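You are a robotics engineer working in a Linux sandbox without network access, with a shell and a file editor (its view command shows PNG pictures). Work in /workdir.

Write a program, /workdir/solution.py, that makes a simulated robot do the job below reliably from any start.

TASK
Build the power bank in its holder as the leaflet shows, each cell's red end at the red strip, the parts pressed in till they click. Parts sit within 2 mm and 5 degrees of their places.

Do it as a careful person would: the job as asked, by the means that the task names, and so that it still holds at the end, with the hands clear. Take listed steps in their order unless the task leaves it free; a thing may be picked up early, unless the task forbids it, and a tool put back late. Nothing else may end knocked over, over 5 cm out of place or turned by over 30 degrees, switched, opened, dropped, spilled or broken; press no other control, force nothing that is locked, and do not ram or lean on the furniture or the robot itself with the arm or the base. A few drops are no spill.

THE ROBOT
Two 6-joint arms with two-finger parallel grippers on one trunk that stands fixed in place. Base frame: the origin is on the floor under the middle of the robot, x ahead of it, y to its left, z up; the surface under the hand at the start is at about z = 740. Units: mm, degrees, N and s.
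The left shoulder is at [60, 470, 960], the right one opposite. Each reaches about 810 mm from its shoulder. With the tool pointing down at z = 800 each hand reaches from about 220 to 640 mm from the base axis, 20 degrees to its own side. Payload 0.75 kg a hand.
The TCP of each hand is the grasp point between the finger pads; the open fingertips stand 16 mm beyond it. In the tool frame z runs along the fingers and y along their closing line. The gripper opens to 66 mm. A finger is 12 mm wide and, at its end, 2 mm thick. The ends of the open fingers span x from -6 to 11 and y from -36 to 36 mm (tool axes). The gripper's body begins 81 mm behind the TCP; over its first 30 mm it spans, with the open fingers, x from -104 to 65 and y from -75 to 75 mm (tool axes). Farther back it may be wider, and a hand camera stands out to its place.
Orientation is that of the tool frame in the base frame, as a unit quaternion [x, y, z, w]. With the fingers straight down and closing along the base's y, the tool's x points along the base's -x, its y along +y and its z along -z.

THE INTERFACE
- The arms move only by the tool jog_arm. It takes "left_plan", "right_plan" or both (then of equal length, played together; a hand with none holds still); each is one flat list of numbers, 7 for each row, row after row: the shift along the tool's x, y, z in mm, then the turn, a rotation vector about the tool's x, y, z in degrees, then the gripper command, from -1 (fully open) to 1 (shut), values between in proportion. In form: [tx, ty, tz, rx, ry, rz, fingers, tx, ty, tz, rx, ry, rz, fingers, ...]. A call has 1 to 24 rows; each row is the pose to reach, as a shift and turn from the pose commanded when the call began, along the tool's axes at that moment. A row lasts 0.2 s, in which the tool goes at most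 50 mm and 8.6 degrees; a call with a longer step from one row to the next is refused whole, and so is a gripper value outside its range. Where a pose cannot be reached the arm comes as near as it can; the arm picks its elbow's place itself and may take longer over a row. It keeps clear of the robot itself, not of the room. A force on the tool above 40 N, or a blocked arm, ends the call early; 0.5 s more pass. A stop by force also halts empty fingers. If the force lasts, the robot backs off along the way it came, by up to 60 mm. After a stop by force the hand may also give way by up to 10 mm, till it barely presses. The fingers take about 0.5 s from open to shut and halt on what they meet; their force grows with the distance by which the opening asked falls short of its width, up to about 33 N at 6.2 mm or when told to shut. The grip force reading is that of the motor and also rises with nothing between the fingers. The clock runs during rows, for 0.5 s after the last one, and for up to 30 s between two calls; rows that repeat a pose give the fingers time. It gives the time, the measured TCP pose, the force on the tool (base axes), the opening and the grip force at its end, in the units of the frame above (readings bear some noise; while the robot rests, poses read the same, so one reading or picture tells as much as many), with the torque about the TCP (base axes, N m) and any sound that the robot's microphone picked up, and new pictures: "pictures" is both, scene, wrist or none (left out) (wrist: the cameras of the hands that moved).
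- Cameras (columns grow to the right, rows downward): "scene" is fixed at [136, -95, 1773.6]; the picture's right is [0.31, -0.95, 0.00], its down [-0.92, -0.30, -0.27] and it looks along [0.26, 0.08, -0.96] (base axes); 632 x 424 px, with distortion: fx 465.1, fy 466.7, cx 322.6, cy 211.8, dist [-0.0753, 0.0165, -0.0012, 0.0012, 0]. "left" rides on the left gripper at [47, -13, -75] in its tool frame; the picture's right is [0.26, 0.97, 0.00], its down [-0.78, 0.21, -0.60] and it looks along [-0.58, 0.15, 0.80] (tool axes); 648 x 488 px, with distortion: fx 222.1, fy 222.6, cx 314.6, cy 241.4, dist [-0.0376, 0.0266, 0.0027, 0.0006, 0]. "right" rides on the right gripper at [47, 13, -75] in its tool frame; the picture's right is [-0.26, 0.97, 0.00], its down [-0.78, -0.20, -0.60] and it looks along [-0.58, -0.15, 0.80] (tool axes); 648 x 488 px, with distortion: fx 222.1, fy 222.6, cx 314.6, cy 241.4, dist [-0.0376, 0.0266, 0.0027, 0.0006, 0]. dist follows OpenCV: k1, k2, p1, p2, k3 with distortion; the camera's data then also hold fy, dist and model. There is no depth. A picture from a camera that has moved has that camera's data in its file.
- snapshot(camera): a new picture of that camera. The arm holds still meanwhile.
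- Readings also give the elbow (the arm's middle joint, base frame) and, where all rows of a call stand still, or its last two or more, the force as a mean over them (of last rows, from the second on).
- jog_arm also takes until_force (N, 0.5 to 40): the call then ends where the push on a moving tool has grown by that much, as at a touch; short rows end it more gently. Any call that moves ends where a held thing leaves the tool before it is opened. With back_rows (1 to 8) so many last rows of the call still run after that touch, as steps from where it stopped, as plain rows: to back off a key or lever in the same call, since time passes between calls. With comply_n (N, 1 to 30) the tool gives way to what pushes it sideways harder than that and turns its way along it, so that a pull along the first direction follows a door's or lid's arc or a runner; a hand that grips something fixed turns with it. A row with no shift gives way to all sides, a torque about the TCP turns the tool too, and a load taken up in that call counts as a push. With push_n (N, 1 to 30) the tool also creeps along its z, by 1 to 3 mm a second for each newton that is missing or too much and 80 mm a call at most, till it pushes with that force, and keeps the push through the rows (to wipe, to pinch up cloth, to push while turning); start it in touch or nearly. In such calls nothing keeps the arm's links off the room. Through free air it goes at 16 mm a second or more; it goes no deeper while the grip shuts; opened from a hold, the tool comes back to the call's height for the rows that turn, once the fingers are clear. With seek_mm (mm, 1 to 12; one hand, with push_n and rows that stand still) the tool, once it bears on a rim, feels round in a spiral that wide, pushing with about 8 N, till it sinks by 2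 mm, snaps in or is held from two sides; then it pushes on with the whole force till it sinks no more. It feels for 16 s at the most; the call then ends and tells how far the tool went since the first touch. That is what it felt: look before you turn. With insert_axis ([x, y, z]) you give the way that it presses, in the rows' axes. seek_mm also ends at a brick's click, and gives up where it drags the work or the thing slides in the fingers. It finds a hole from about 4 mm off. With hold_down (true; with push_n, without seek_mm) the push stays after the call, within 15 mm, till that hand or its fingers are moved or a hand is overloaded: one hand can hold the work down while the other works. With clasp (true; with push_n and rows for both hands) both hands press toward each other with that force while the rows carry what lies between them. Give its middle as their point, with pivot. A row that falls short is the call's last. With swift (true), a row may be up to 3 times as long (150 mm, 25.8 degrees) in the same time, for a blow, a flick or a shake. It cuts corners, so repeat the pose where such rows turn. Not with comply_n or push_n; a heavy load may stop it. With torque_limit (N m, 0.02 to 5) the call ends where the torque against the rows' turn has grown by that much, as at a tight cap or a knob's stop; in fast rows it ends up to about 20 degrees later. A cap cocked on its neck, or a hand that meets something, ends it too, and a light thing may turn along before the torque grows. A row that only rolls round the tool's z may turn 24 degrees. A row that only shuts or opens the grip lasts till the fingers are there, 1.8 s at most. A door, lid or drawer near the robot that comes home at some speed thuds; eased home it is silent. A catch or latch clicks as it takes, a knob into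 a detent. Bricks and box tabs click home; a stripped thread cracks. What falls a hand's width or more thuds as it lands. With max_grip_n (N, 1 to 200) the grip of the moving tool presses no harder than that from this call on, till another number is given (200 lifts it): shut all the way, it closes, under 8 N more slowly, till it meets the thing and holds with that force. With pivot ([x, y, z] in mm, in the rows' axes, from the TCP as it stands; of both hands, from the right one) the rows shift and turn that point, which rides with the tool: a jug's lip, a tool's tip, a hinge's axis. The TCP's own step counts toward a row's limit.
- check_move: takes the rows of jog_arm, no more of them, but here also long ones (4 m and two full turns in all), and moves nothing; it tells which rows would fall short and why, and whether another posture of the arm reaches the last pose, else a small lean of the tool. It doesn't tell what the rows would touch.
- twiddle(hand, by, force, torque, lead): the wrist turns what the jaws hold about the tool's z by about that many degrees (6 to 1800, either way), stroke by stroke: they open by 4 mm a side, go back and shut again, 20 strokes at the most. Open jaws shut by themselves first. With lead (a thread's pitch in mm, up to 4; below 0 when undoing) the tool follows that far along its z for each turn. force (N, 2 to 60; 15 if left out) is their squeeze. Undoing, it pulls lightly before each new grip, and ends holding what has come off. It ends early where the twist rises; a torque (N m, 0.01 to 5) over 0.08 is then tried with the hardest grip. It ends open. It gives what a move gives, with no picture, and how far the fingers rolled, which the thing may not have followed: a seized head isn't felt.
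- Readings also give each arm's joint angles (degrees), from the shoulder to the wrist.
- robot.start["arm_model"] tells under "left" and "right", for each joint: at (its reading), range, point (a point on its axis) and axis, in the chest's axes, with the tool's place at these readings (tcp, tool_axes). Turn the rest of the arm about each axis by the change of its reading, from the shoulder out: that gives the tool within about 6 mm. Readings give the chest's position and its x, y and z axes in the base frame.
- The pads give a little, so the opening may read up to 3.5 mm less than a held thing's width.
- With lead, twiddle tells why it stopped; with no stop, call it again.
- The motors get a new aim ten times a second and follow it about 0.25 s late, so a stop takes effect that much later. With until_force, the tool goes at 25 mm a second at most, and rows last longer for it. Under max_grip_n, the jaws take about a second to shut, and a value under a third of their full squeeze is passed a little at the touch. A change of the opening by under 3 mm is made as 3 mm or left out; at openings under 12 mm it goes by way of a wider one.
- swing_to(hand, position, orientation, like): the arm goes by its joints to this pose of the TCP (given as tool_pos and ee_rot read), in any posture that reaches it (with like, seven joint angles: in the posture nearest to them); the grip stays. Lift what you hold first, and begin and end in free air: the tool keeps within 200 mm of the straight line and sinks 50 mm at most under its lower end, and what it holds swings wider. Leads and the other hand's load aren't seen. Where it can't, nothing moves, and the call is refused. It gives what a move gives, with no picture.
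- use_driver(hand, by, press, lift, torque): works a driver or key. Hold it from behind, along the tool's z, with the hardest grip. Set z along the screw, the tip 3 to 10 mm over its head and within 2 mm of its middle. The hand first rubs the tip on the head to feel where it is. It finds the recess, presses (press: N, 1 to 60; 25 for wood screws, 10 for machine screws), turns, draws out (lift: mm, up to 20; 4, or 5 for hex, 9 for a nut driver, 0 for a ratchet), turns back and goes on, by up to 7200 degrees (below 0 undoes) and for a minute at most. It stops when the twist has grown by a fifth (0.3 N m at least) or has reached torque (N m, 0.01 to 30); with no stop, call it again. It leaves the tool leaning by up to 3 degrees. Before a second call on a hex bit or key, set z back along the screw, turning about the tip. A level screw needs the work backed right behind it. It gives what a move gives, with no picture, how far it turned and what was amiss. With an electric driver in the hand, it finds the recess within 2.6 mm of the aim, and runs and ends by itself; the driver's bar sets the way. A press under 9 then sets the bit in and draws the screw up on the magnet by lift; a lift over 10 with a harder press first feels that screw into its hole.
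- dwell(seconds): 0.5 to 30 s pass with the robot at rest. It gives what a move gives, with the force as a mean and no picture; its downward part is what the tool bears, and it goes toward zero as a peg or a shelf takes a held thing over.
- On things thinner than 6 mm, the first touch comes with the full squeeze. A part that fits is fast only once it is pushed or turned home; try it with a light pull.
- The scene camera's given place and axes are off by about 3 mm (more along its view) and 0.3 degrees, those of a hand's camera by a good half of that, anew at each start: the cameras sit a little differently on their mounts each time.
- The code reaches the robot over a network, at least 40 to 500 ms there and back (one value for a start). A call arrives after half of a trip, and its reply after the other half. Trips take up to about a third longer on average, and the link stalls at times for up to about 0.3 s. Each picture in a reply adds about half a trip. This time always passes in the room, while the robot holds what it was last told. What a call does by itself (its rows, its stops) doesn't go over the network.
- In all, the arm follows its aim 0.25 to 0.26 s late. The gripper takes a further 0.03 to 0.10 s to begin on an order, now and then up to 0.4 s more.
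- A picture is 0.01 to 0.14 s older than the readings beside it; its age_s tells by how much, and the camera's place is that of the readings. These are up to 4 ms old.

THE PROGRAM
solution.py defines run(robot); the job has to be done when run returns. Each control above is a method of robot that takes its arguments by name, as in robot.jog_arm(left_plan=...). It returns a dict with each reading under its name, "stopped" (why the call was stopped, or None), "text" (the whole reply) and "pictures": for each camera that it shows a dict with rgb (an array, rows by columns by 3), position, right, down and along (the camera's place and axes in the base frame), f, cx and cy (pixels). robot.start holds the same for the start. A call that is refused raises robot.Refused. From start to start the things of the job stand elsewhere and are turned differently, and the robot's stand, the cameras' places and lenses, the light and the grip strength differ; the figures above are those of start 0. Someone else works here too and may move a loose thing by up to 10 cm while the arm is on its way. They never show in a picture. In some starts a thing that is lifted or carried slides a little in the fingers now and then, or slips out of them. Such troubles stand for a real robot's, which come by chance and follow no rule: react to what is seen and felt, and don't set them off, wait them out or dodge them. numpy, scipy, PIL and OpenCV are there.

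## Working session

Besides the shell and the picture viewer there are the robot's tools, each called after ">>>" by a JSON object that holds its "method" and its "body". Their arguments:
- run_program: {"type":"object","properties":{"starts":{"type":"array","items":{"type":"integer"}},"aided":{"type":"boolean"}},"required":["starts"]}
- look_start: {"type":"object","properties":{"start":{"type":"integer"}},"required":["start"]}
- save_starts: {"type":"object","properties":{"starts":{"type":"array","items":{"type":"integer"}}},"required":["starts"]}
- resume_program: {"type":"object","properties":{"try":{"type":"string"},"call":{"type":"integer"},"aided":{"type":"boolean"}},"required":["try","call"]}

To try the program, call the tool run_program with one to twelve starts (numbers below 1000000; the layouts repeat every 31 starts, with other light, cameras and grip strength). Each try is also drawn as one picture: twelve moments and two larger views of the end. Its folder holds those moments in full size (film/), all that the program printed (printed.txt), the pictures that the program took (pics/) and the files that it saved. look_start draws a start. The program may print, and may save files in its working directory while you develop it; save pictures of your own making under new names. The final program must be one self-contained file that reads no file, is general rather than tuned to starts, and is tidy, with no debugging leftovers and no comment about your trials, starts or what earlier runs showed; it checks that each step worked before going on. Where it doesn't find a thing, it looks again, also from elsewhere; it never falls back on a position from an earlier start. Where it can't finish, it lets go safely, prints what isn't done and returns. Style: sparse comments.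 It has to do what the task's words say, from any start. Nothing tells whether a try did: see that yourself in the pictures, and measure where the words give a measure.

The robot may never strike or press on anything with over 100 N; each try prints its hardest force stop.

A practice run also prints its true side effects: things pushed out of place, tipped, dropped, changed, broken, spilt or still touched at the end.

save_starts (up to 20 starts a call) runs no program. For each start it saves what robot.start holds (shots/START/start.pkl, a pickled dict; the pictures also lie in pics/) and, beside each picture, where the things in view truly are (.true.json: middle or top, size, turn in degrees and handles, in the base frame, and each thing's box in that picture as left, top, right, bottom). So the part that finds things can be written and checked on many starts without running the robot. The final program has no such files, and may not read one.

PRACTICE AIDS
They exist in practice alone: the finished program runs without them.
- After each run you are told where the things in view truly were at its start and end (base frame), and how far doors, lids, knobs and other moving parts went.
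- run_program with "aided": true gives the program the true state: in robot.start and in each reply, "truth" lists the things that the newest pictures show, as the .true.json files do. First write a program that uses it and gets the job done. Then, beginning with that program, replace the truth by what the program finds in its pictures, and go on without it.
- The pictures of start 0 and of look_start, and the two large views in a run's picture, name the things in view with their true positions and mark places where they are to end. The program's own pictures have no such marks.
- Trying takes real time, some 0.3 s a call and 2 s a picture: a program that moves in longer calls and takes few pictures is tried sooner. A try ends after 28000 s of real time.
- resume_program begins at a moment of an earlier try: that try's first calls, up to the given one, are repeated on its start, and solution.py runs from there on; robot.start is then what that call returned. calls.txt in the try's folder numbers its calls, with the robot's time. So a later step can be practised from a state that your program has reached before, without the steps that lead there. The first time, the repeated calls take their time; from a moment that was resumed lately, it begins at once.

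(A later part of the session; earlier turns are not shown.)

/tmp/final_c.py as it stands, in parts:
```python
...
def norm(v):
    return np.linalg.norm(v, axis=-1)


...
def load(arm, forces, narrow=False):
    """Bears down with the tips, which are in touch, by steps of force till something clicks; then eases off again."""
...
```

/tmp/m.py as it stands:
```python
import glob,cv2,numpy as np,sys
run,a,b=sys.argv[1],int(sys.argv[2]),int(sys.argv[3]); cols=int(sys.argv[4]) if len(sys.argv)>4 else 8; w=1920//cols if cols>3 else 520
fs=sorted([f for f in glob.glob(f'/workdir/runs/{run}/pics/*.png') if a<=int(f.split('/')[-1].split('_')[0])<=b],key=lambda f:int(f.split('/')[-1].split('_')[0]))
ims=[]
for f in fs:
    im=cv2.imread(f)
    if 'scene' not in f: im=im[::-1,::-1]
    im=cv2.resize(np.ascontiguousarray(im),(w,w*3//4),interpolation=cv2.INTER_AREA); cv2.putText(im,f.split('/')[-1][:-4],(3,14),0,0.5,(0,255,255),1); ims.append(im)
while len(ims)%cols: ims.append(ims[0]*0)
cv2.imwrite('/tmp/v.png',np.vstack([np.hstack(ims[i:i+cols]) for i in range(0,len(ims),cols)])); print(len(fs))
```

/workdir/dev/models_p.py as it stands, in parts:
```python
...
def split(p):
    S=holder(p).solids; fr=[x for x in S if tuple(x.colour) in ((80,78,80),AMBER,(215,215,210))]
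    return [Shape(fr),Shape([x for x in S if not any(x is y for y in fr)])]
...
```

View /tmp/v.png

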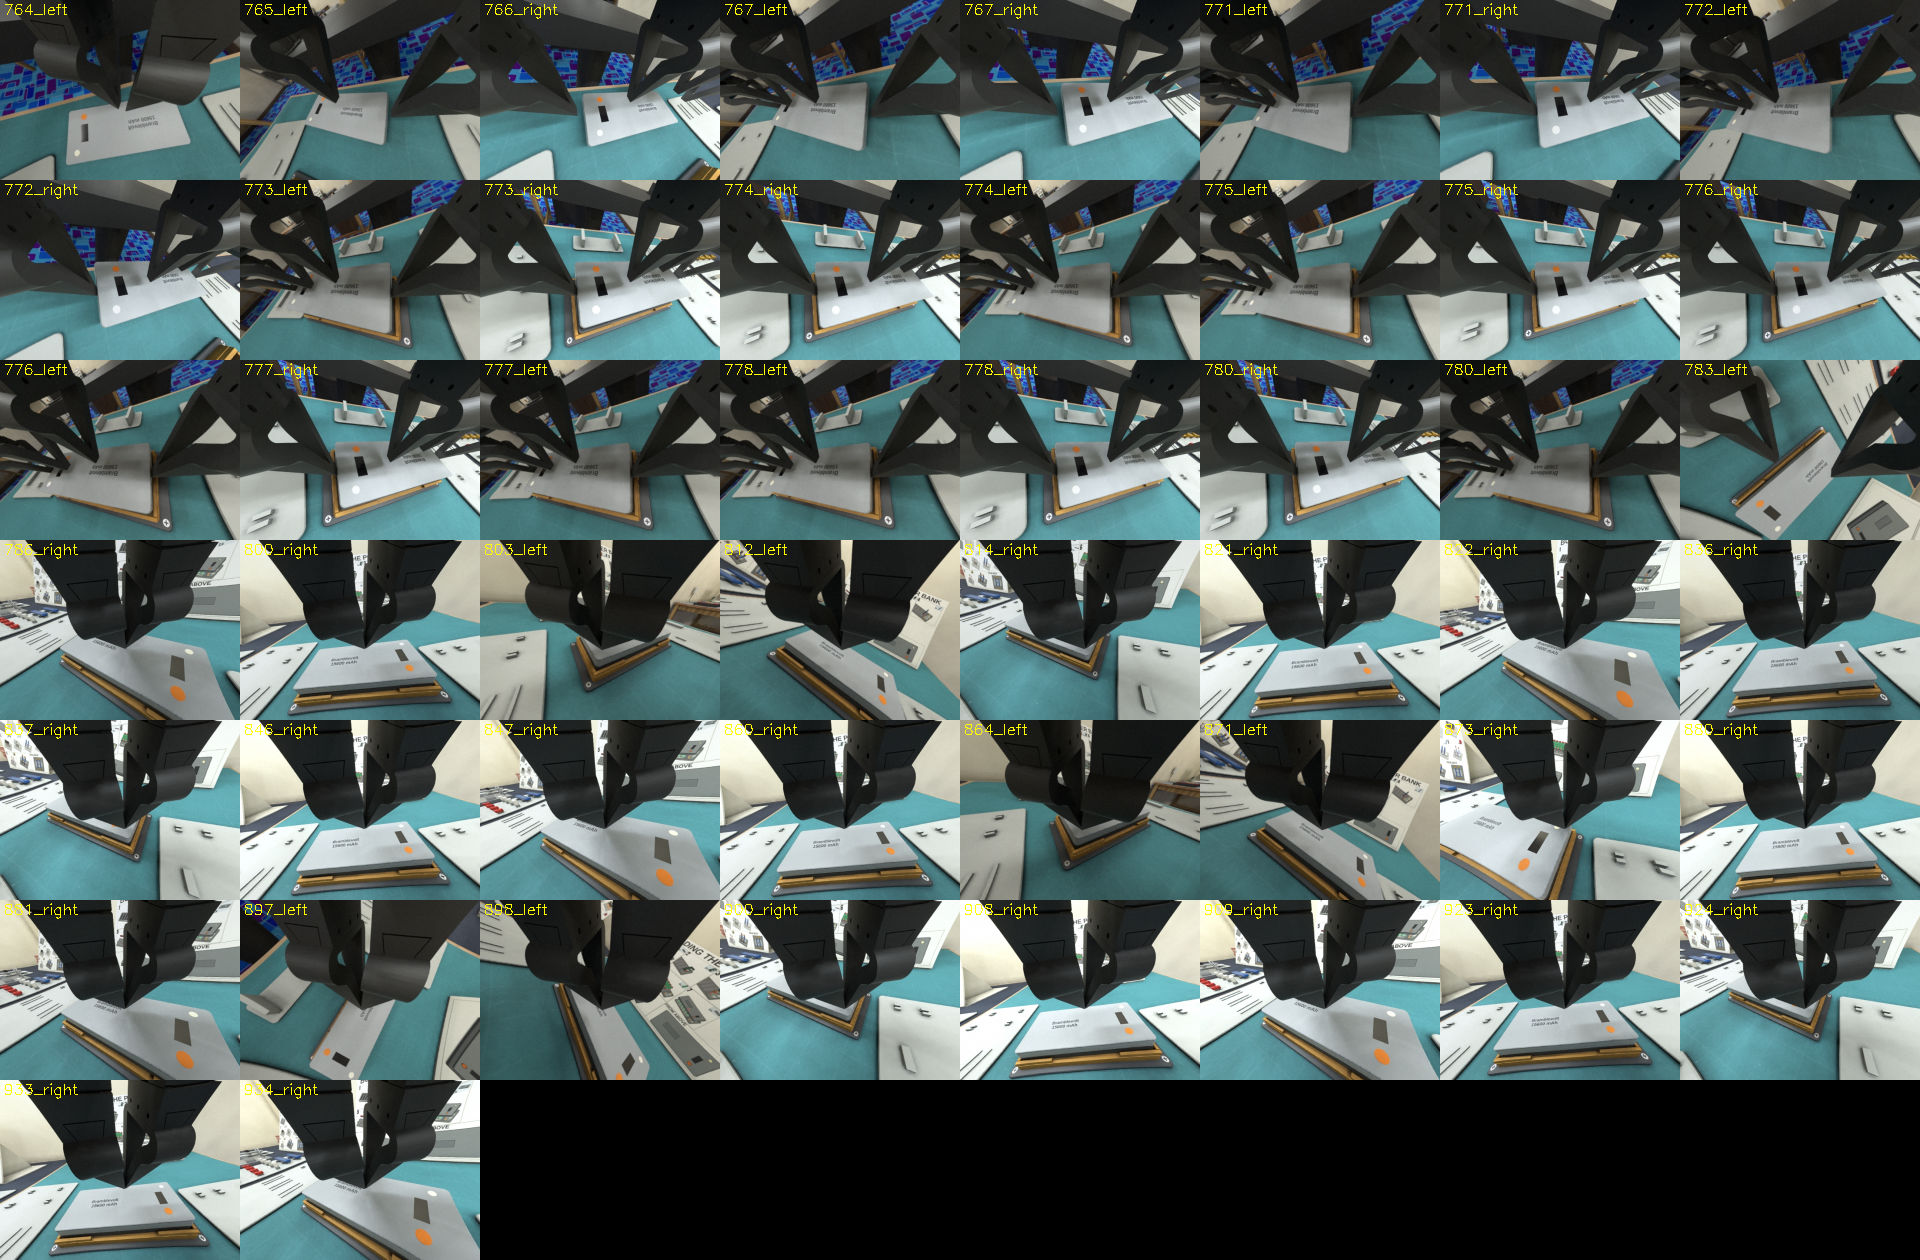

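```bash
cd /workdir && cat > /tmp/trace.py <<'EOF'
import glob,json,sys,numpy as np
for run,(cx,cy) in eval(sys.argv[1]).items():
    fs=sorted(glob.glob(f'/workdir/runs/{run}/pics/*_[lr]*.json'),key=lambda f:int(f.split('/')[-1].split('_')[0]))
    s=[]
    for f in fs:
        if 'true' in f: continue
        c=json.load(open(f)); n,h=f.split('/')[-1][:-5].split('_')
        R=np.array([c['right'],c['down'],c['along']]).T; g=1 if h=='left' else -1
        M=np.array([[0.26*g,0.97,0],[-0.78,0.21*g,-0.6],[-0.58,0.15*g,0.8]]).T
        tcp=np.array(c['position'])-R@M.T@np.array([47,-13*g,-75])
        near=abs(tcp[0]-cx)<50 and abs(tcp[1]-cy)<100
        if tcp[2]<772 and not near: s.append((int(n),h[0],'P',tcp))
        elif near and tcp[2]<800: s.append((int(n),h[0],'h',tcp))
    out=[];last=None
    for n,h,k,t in s:
        if last and last[1:3]==(h,k) and (k=='h' or np.linalg.norm(t-last[3])<25 and n-last[0]<8): last=(n,h,k,t); continue
        out.append(f'{n}{h}:'+('H' if k=='h' else f'({t[0]:.0f},{t[1]:.0f})')); last=(n,h,k,t)
    print(run[9:],' '.join(out)); print()
EOF
python /tmp/trace.py "{'117_start1029':(535,-35),'117_start1030':(535,-35),'117_start1031':(535,-35),'118_start1033':(485,15),'118_start1034':(485,15),'118_start1035':(485,65),'118_start1036':(535,-35),'118_start1037':(485,15),'118_start1038':(535,-35)}"
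```

```text
1029 78r:H 507l:H 562r:H 697l:H

1030 68r:H 444l:H 507r:H 635l:H 737r:H 738l:H 738r:H

1031 65r:H 509l:H 574r:H 743l:H

1033 68r:H 188l:H 339r:H 486l:H 588l:(345,109) 607l:H

1034 71r:H 440l:H

1035 65r:H 270l:H 438r:H 474l:H 747r:H 749l:H 749r:H 751l:H 751r:H

1036 69r:H 489l:H 549r:H 689l:H 817r:H

1037 69r:H 222l:H 266r:H 568l:H 876r:H

1038 69r:H 458l:H 551r:H 692l:H 777r:H
```

```bash
cd /workdir && grep -nE "truth|open\(|pickle|import |print\(|sleep|start [0-9]|trial|debug|TODO" solution.py; echo; grep -c "#" solution.py; grep -nE "#" solution.py | grep -v -- "-----" | sed -E 's/^([0-9]+):.*#/\1 #/' | head -70; head -20 solution.py
```

```text
2:import contextlib
3:import functools
4:import itertools
6:import cv2
7:import numpy as np
8:from scipy.spatial import ConvexHull
9:from scipy.spatial.transform import Rotation
2509:        print(f'Stopped, since {trouble}.')
2512:        print(f'Not put in: {", ".join(name for name, _ in undone(bench))}.')
2514:        print('The power bank is built' + (', but a part in it has come loose.' if missing_clicks(bench) > 0 else '.'))

41
451 # blur spreads light, so only there does an edge keep its place
455 # where the hue changes, lightness tells little
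492 # the last lets small things look larger or smaller
621 # N m for each degree
622 # degrees by which friction holds each joint back
707 # what a close look adds to the calibration, good till the arm travels on
807 # a straighter elbow is refused
1039 # its lean cannot be told well enough from pictures
1042 # from the side, a slope is easily taken for a turn
1044 # edge-on, little but its heading and its place across can be told
1056 # in shade it has the colour of its tray
1065 # a slight lean is hard to see, and the fingers take it out
1257 # unlike a snapshot, this also tells what is heard
1430 # its contacts look alike
1462 # a face in deep shade may look like the display
1527 # by pose, symmetry, arm and grip
1734 # a plate's ends are too short to count in a general fit
1830 # its sides differ too little for the camera
1871 # the tips creep sideways under load
1975 # the red end first, and against its strip
1978 # down on the ribs, and along them to the wall
2019 # its ends look alike, but only one of them fits
2070 # in its socket, its sides are in deep shade
2103 # pinched more askew, it would shoot away
2422 # unseen, it would get knocked about
2453 # the latter where a fit has nothing to go by
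"""Builds the power bank in its holder with two soft arms, guided by the hand cameras."""
import contextlib
import functools
import itertools

import cv2
import numpy as np
from scipy.spatial import ConvexHull
from scipy.spatial.transform import Rotation

TABLE = 740.0
X, Y, Z = np.eye(3)


# ---------------------------------------------------------------- poses

def turn(vector):
    """Rotation matrix of a rotation vector in degrees."""
    return cv2.Rodrigues(np.radians(np.asarray(vector, float)))[0]
```

```bash
cd /workdir && sed -i 's/tcp\[2\]<772 and not near/tcp[2]<806 and not near/; s/near and tcp\[2\]<800/near and tcp[2]<806/; s/<25 and n-last\[0\]<8/<35 and n-last[0]<12/; s/(k==.h. or np/(k=="h" and n-last[0]<60 or np/' /tmp/trace.py && python /tmp/trace.py "{'117_start1029':(535,-35),'117_start1030':(535,-35),'117_start1031':(535,-35),'118_start1033':(485,15),'118_start1034':(485,15),'118_start1035':(485,65),'118_start1036':(535,-35),'118_start1037':(485,15),'118_start1038':(535,-35)}"
```

```text
1029 52r:(568,-292) 58r:(609,-326) 73r:H 104r:(445,-188) 108r:(409,-209) 112r:(473,-216) 119r:H 140r:(431,8) 143l:(453,29) 146r:(463,-3) 150l:(459,25) 196r:H 216r:(583,-327) 245r:H 264r:(601,-220) 283r:H 304l:(642,271) 344r:H 457r:(585,-69) 478r:H 492l:(600,215) 503l:H 528l:(548,129) 557r:H 578l:(389,159) 611r:H 627l:(508,220) 667r:H 683l:(498,239) 695l:H 723l:(320,208) 725l:(338,206) 735l:H 754l:(400,293) 756l:(384,324) 757l:(406,304) 771l:H 791r:(356,-87) 791l:(345,61) 795r:(353,-82) 795l:(343,52) 801l:H 804r:H 804l:H 805r:H

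1030 50r:(449,-315) 66r:H 93r:(309,-3) 103l:(324,34) 106r:(341,1) 110r:(330,11) 135r:H 156r:(488,-194) 192r:H 207r:(371,-309) 211r:(402,-325) 235r:H 290r:(420,-61) 308l:(422,-47) 325r:H 344r:(520,-224) 360r:H 378l:(627,224) 380l:(639,271) 409r:H 435l:(592,218) 444l:H 470l:(516,130) 473l:(488,103) 474l:(515,92) 505r:H 521r:(392,100) 526l:(413,127) 553r:H 572l:(506,187) 604r:H 619l:(409,187) 631l:H 654l:(497,244) 671l:H 691l:(301,177) 694l:(325,217) 695l:(317,187) 707l:H 726r:(427,-99) 726l:(401,52) 730r:(425,-91) 736l:H 737r:H 738l:H 738r:H

1031 50r:(532,-325) 56r:(571,-353) 65r:H 101r:(601,-107) 111r:(629,-117) 136r:H 158r:(343,-146) 216r:H 242l:(447,27) 250l:(348,15) 268r:H 320r:(345,-47) 328l:(341,-22) 358r:H 375r:(590,-249) 394r:H 435l:(616,202) 438l:(626,267) 465r:H 491l:(573,212) 509l:H 536l:(501,145) 550l:(344,28) 574r:H 589l:(479,208) 593l:(517,207) 626r:H 641l:(396,231) 643l:(423,205) 651l:(348,-23) 675r:H 691l:(312,178) 694r:(339,120) 695r:(325,149) 714r:H 731l:(478,258) 739l:H 762l:(314,250) 766l:(315,239) 778l:H 801r:(332,-85) 801l:(356,63) 805r:(334,-78) 812l:H 813r:H 814l:H 815r:H 815l:H 816r:H

1033 50r:(496,-288) 56r:(530,-309) 68r:H 98r:(298,-256) 126r:H 143r:(383,-39) 155r:(412,-8) 157l:(391,26) 177l:(313,-7) 187l:H 251l:(411,15) 260r:(405,-11) 274r:(315,-28) 283l:(299,1) 290l:H 313r:(648,-299) 314r:(677,-255) 315r:(653,-272) 339r:H 394r:(317,-64) 409r:(306,-63) 422r:H 435r:(544,-208) 450r:H 475l:(575,259) 486l:H 512l:(529,254) 522l:H 548l:(459,164) 553l:(459,128) 569l:H 584l:(314,92) 587l:(367,89) 588l:(345,109) 602l:H 622l:(459,230) 638l:H 657l:(339,231) 659l:(380,230) 660l:(362,252) 670l:H 687l:(438,284) 701l:H 715l:(391,285) 729l:H 751l:(307,30) 751r:(306,-107) 755l:(308,24) 755r:(307,-99) 761l:H 761r:H 762l:H 762r:H

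1034 51r:(528,-257) 57r:(571,-272) 71r:H 103r:(393,25) 108l:(385,43) 111r:(378,27) 116l:(392,28) 135l:(332,19) 165r:H 183r:(337,-174) 194r:(369,-175) 221r:H 241r:(302,-223) 244r:(339,-234) 271r:H 348r:(309,-42) 360r:H 381r:(576,-167) 400r:H 427l:(597,247) 440l:H 467l:(550,245) 474l:H 497l:(396,77) 501l:(388,47) 522l:H 537l:(449,229) 553l:H 572l:(351,235) 575l:(383,248) 587l:H 606l:(452,281) 627l:H 641l:(354,286) 662l:H 676l:(267,271) 680l:(310,312) 681l:(287,290) 693l:H 714r:(310,-81) 714l:(318,60) 718r:(312,-75) 718l:(319,55) 722l:H 726r:H 726l:H 727r:H 728l:H 728r:H

1035 51r:(516,-197) 57r:(550,-222) 64r:H 123r:(252,-83) 128l:(282,-70) 133r:(268,-79) 135r:(265,-45) 137r:(276,-76) 151r:(314,14) 157r:H 212r:(384,-163) 270l:H 287l:(324,-126) 290r:(310,-196) 291r:(333,-178) 299r:(317,17) 315l:H 383l:(326,83) 397l:H 415r:(555,-118) 433r:H 452l:H 455l:(590,295) 469l:H 497l:(542,289) 507l:H 534l:(490,248) 555l:H 569l:(427,265) 572l:(464,269) 583l:H 600l:(446,285) 618l:H 637l:(449,335) 650l:H 669l:(238,193) 671l:(242,214) 684l:H 698l:(294,379) 699l:(318,333) 700l:(307,361) 715l:H 737l:(339,135) 737r:(295,-9) 741l:(337,129) 741r:(295,-2) 746l:H 746r:H 747l:H 747r:H 748l:H 748r:H 749l:H 749r:H 751l:H 751r:H

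1036 51r:(584,-285) 57r:(622,-310) 67r:H 110r:(532,-351) 124r:(549,-377) 132r:(362,-54) 150r:H 166r:(508,-235) 177r:(529,-241) 216r:H 236r:(329,-221) 239r:(368,-237) 240r:(342,-225) 256r:(356,-29) 266r:H 370r:(623,-195) 386r:H 415l:(627,263) 442r:H 473l:(582,212) 483l:H 512l:(516,227) 549r:H 564r:(337,123) 568l:(344,144) 603r:H 619l:(381,203) 622l:(416,202) 651r:H 667l:(453,300) 670l:(484,308) 689l:H 704l:(457,295) 707l:(455,117) 711l:(490,123) 735l:H 755l:(303,266) 757l:(326,241) 758l:(332,270) 771l:H 803r:(341,-82) 803l:(346,65) 807r:(338,-73) 807l:(343,58) 813r:H 817l:H 817r:H 818l:H 818r:H

1037 51r:(533,-253) 57r:(566,-277) 68r:H 99r:(584,-318) 110r:(568,-339) 111r:(600,-332) 135r:H 152r:(571,-54) 158l:(578,-22) 162r:(590,-62) 169l:(579,-22) 173r:(590,-60) 191r:(320,-249) 220l:H 241r:(464,-351) 266r:H 326l:(342,1) 354r:H 420r:(327,-271) 424r:(360,-263) 431r:H 504r:(331,-31) 516r:H 531r:(574,-173) 548r:H 568l:H 572l:(599,244) 584l:H 635l:(553,246) 643l:H 661l:(444,215) 664l:(463,173) 681l:H 697l:(458,231) 710l:H 726l:(266,165) 728l:(292,134) 729l:(294,163) 743l:H 760l:(473,273) 776l:H 796l:(366,288) 809l:H 825l:(279,295) 829l:(316,336) 830l:(296,311) 843l:H 865r:(331,-155) 865l:(334,-10) 870r:(331,-149) 874l:H 875r:H 875l:H 876r:H

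1038 50r:(518,-288) 56r:(558,-313) 68r:H 122r:(423,-24) 150r:(383,-43) 157r:H 174r:(628,-291) 182r:(660,-341) 183r:(651,-309) 200r:(391,-42) 208r:(374,-83) 223r:H 247r:(605,-249) 251r:(665,-247) 268r:(368,-77) 276r:H 335r:(373,-31) 372r:H 392r:(558,-202) 408r:H 431l:(633,276) 458l:H 472l:(586,217) 494l:H 506r:(420,32) 510l:(446,46) 551r:H 567l:(403,175) 599r:H 621l:(471,200) 653r:H 673l:(431,262) 692l:H 707l:(291,184) 709l:(305,183) 722l:H 735l:(294,237) 750l:H 767r:(359,-115) 767l:(374,29) 771r:(361,-107) 771l:(374,22) 775r:H 873r:H
```

```bash
cd /workdir && python /tmp/m.py 118_start1037 150 520 12
```

```text
99
```

View /tmp/v.png

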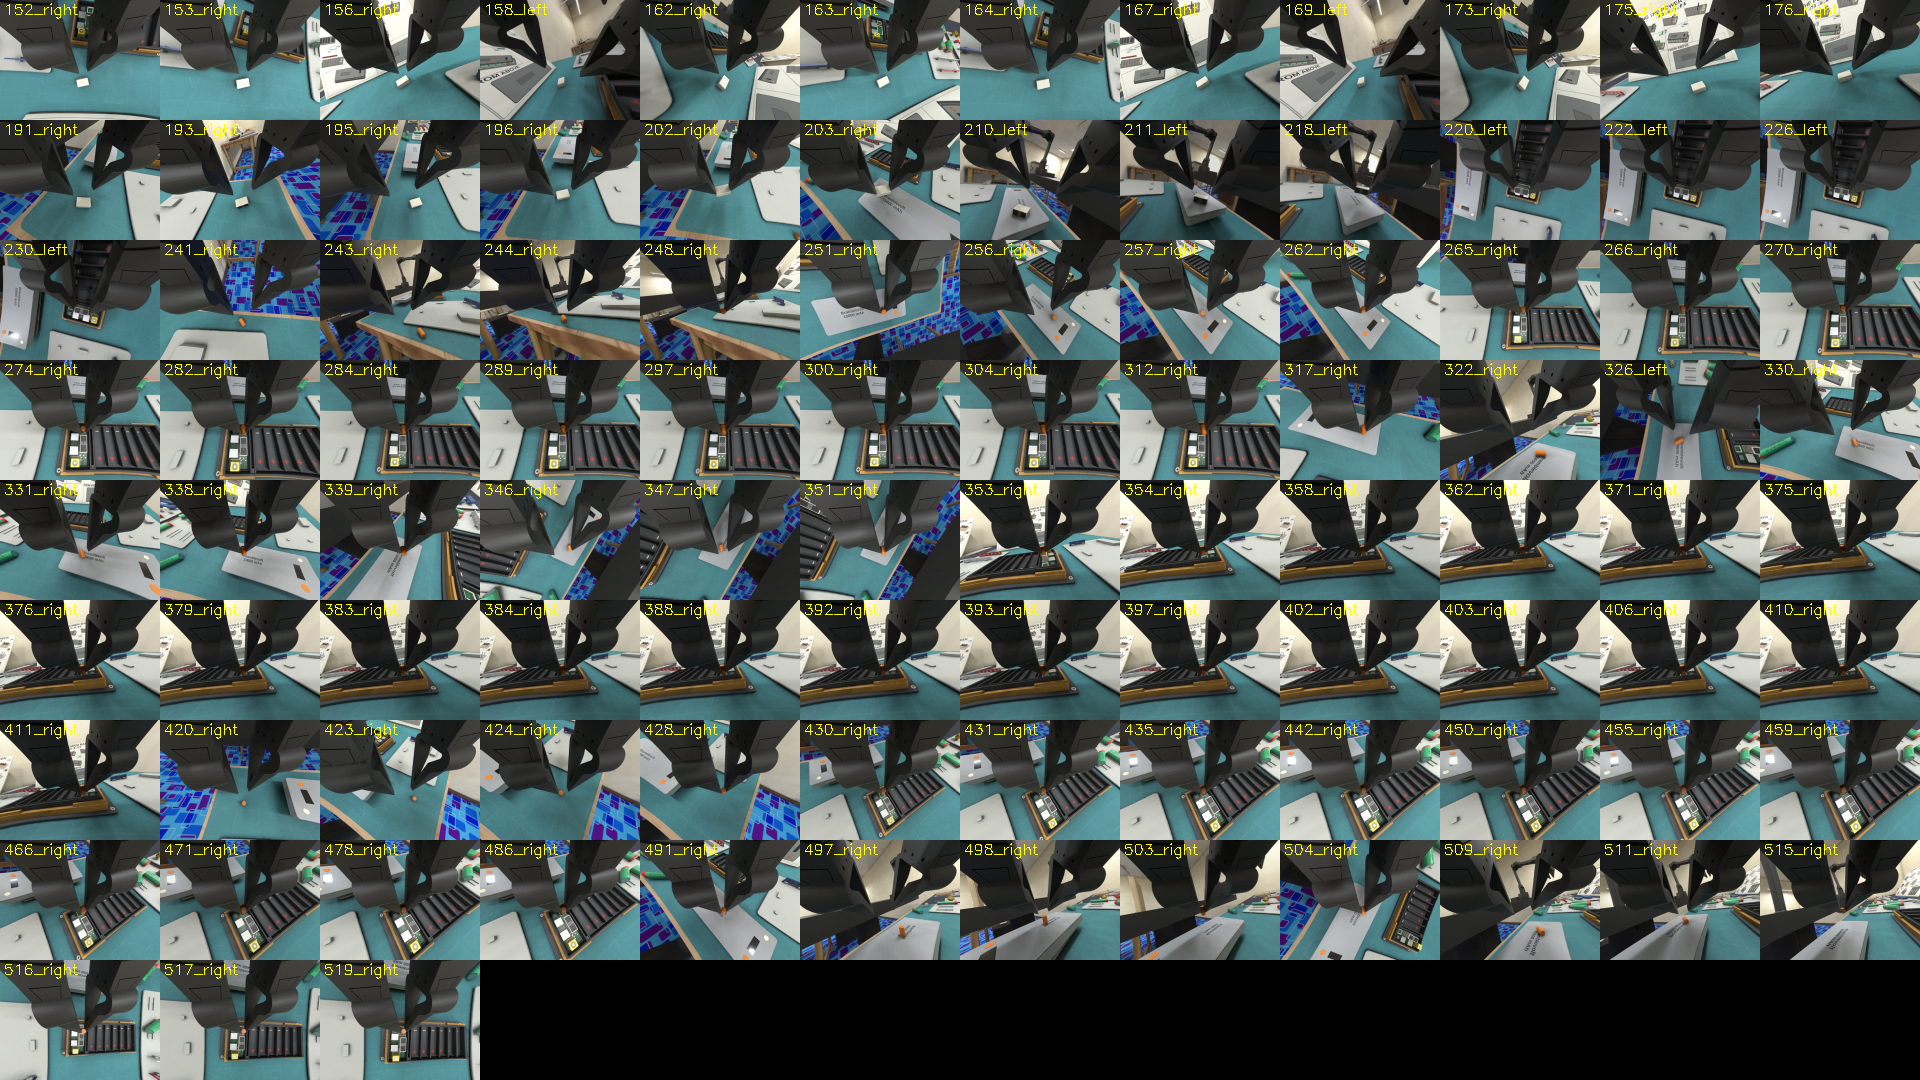

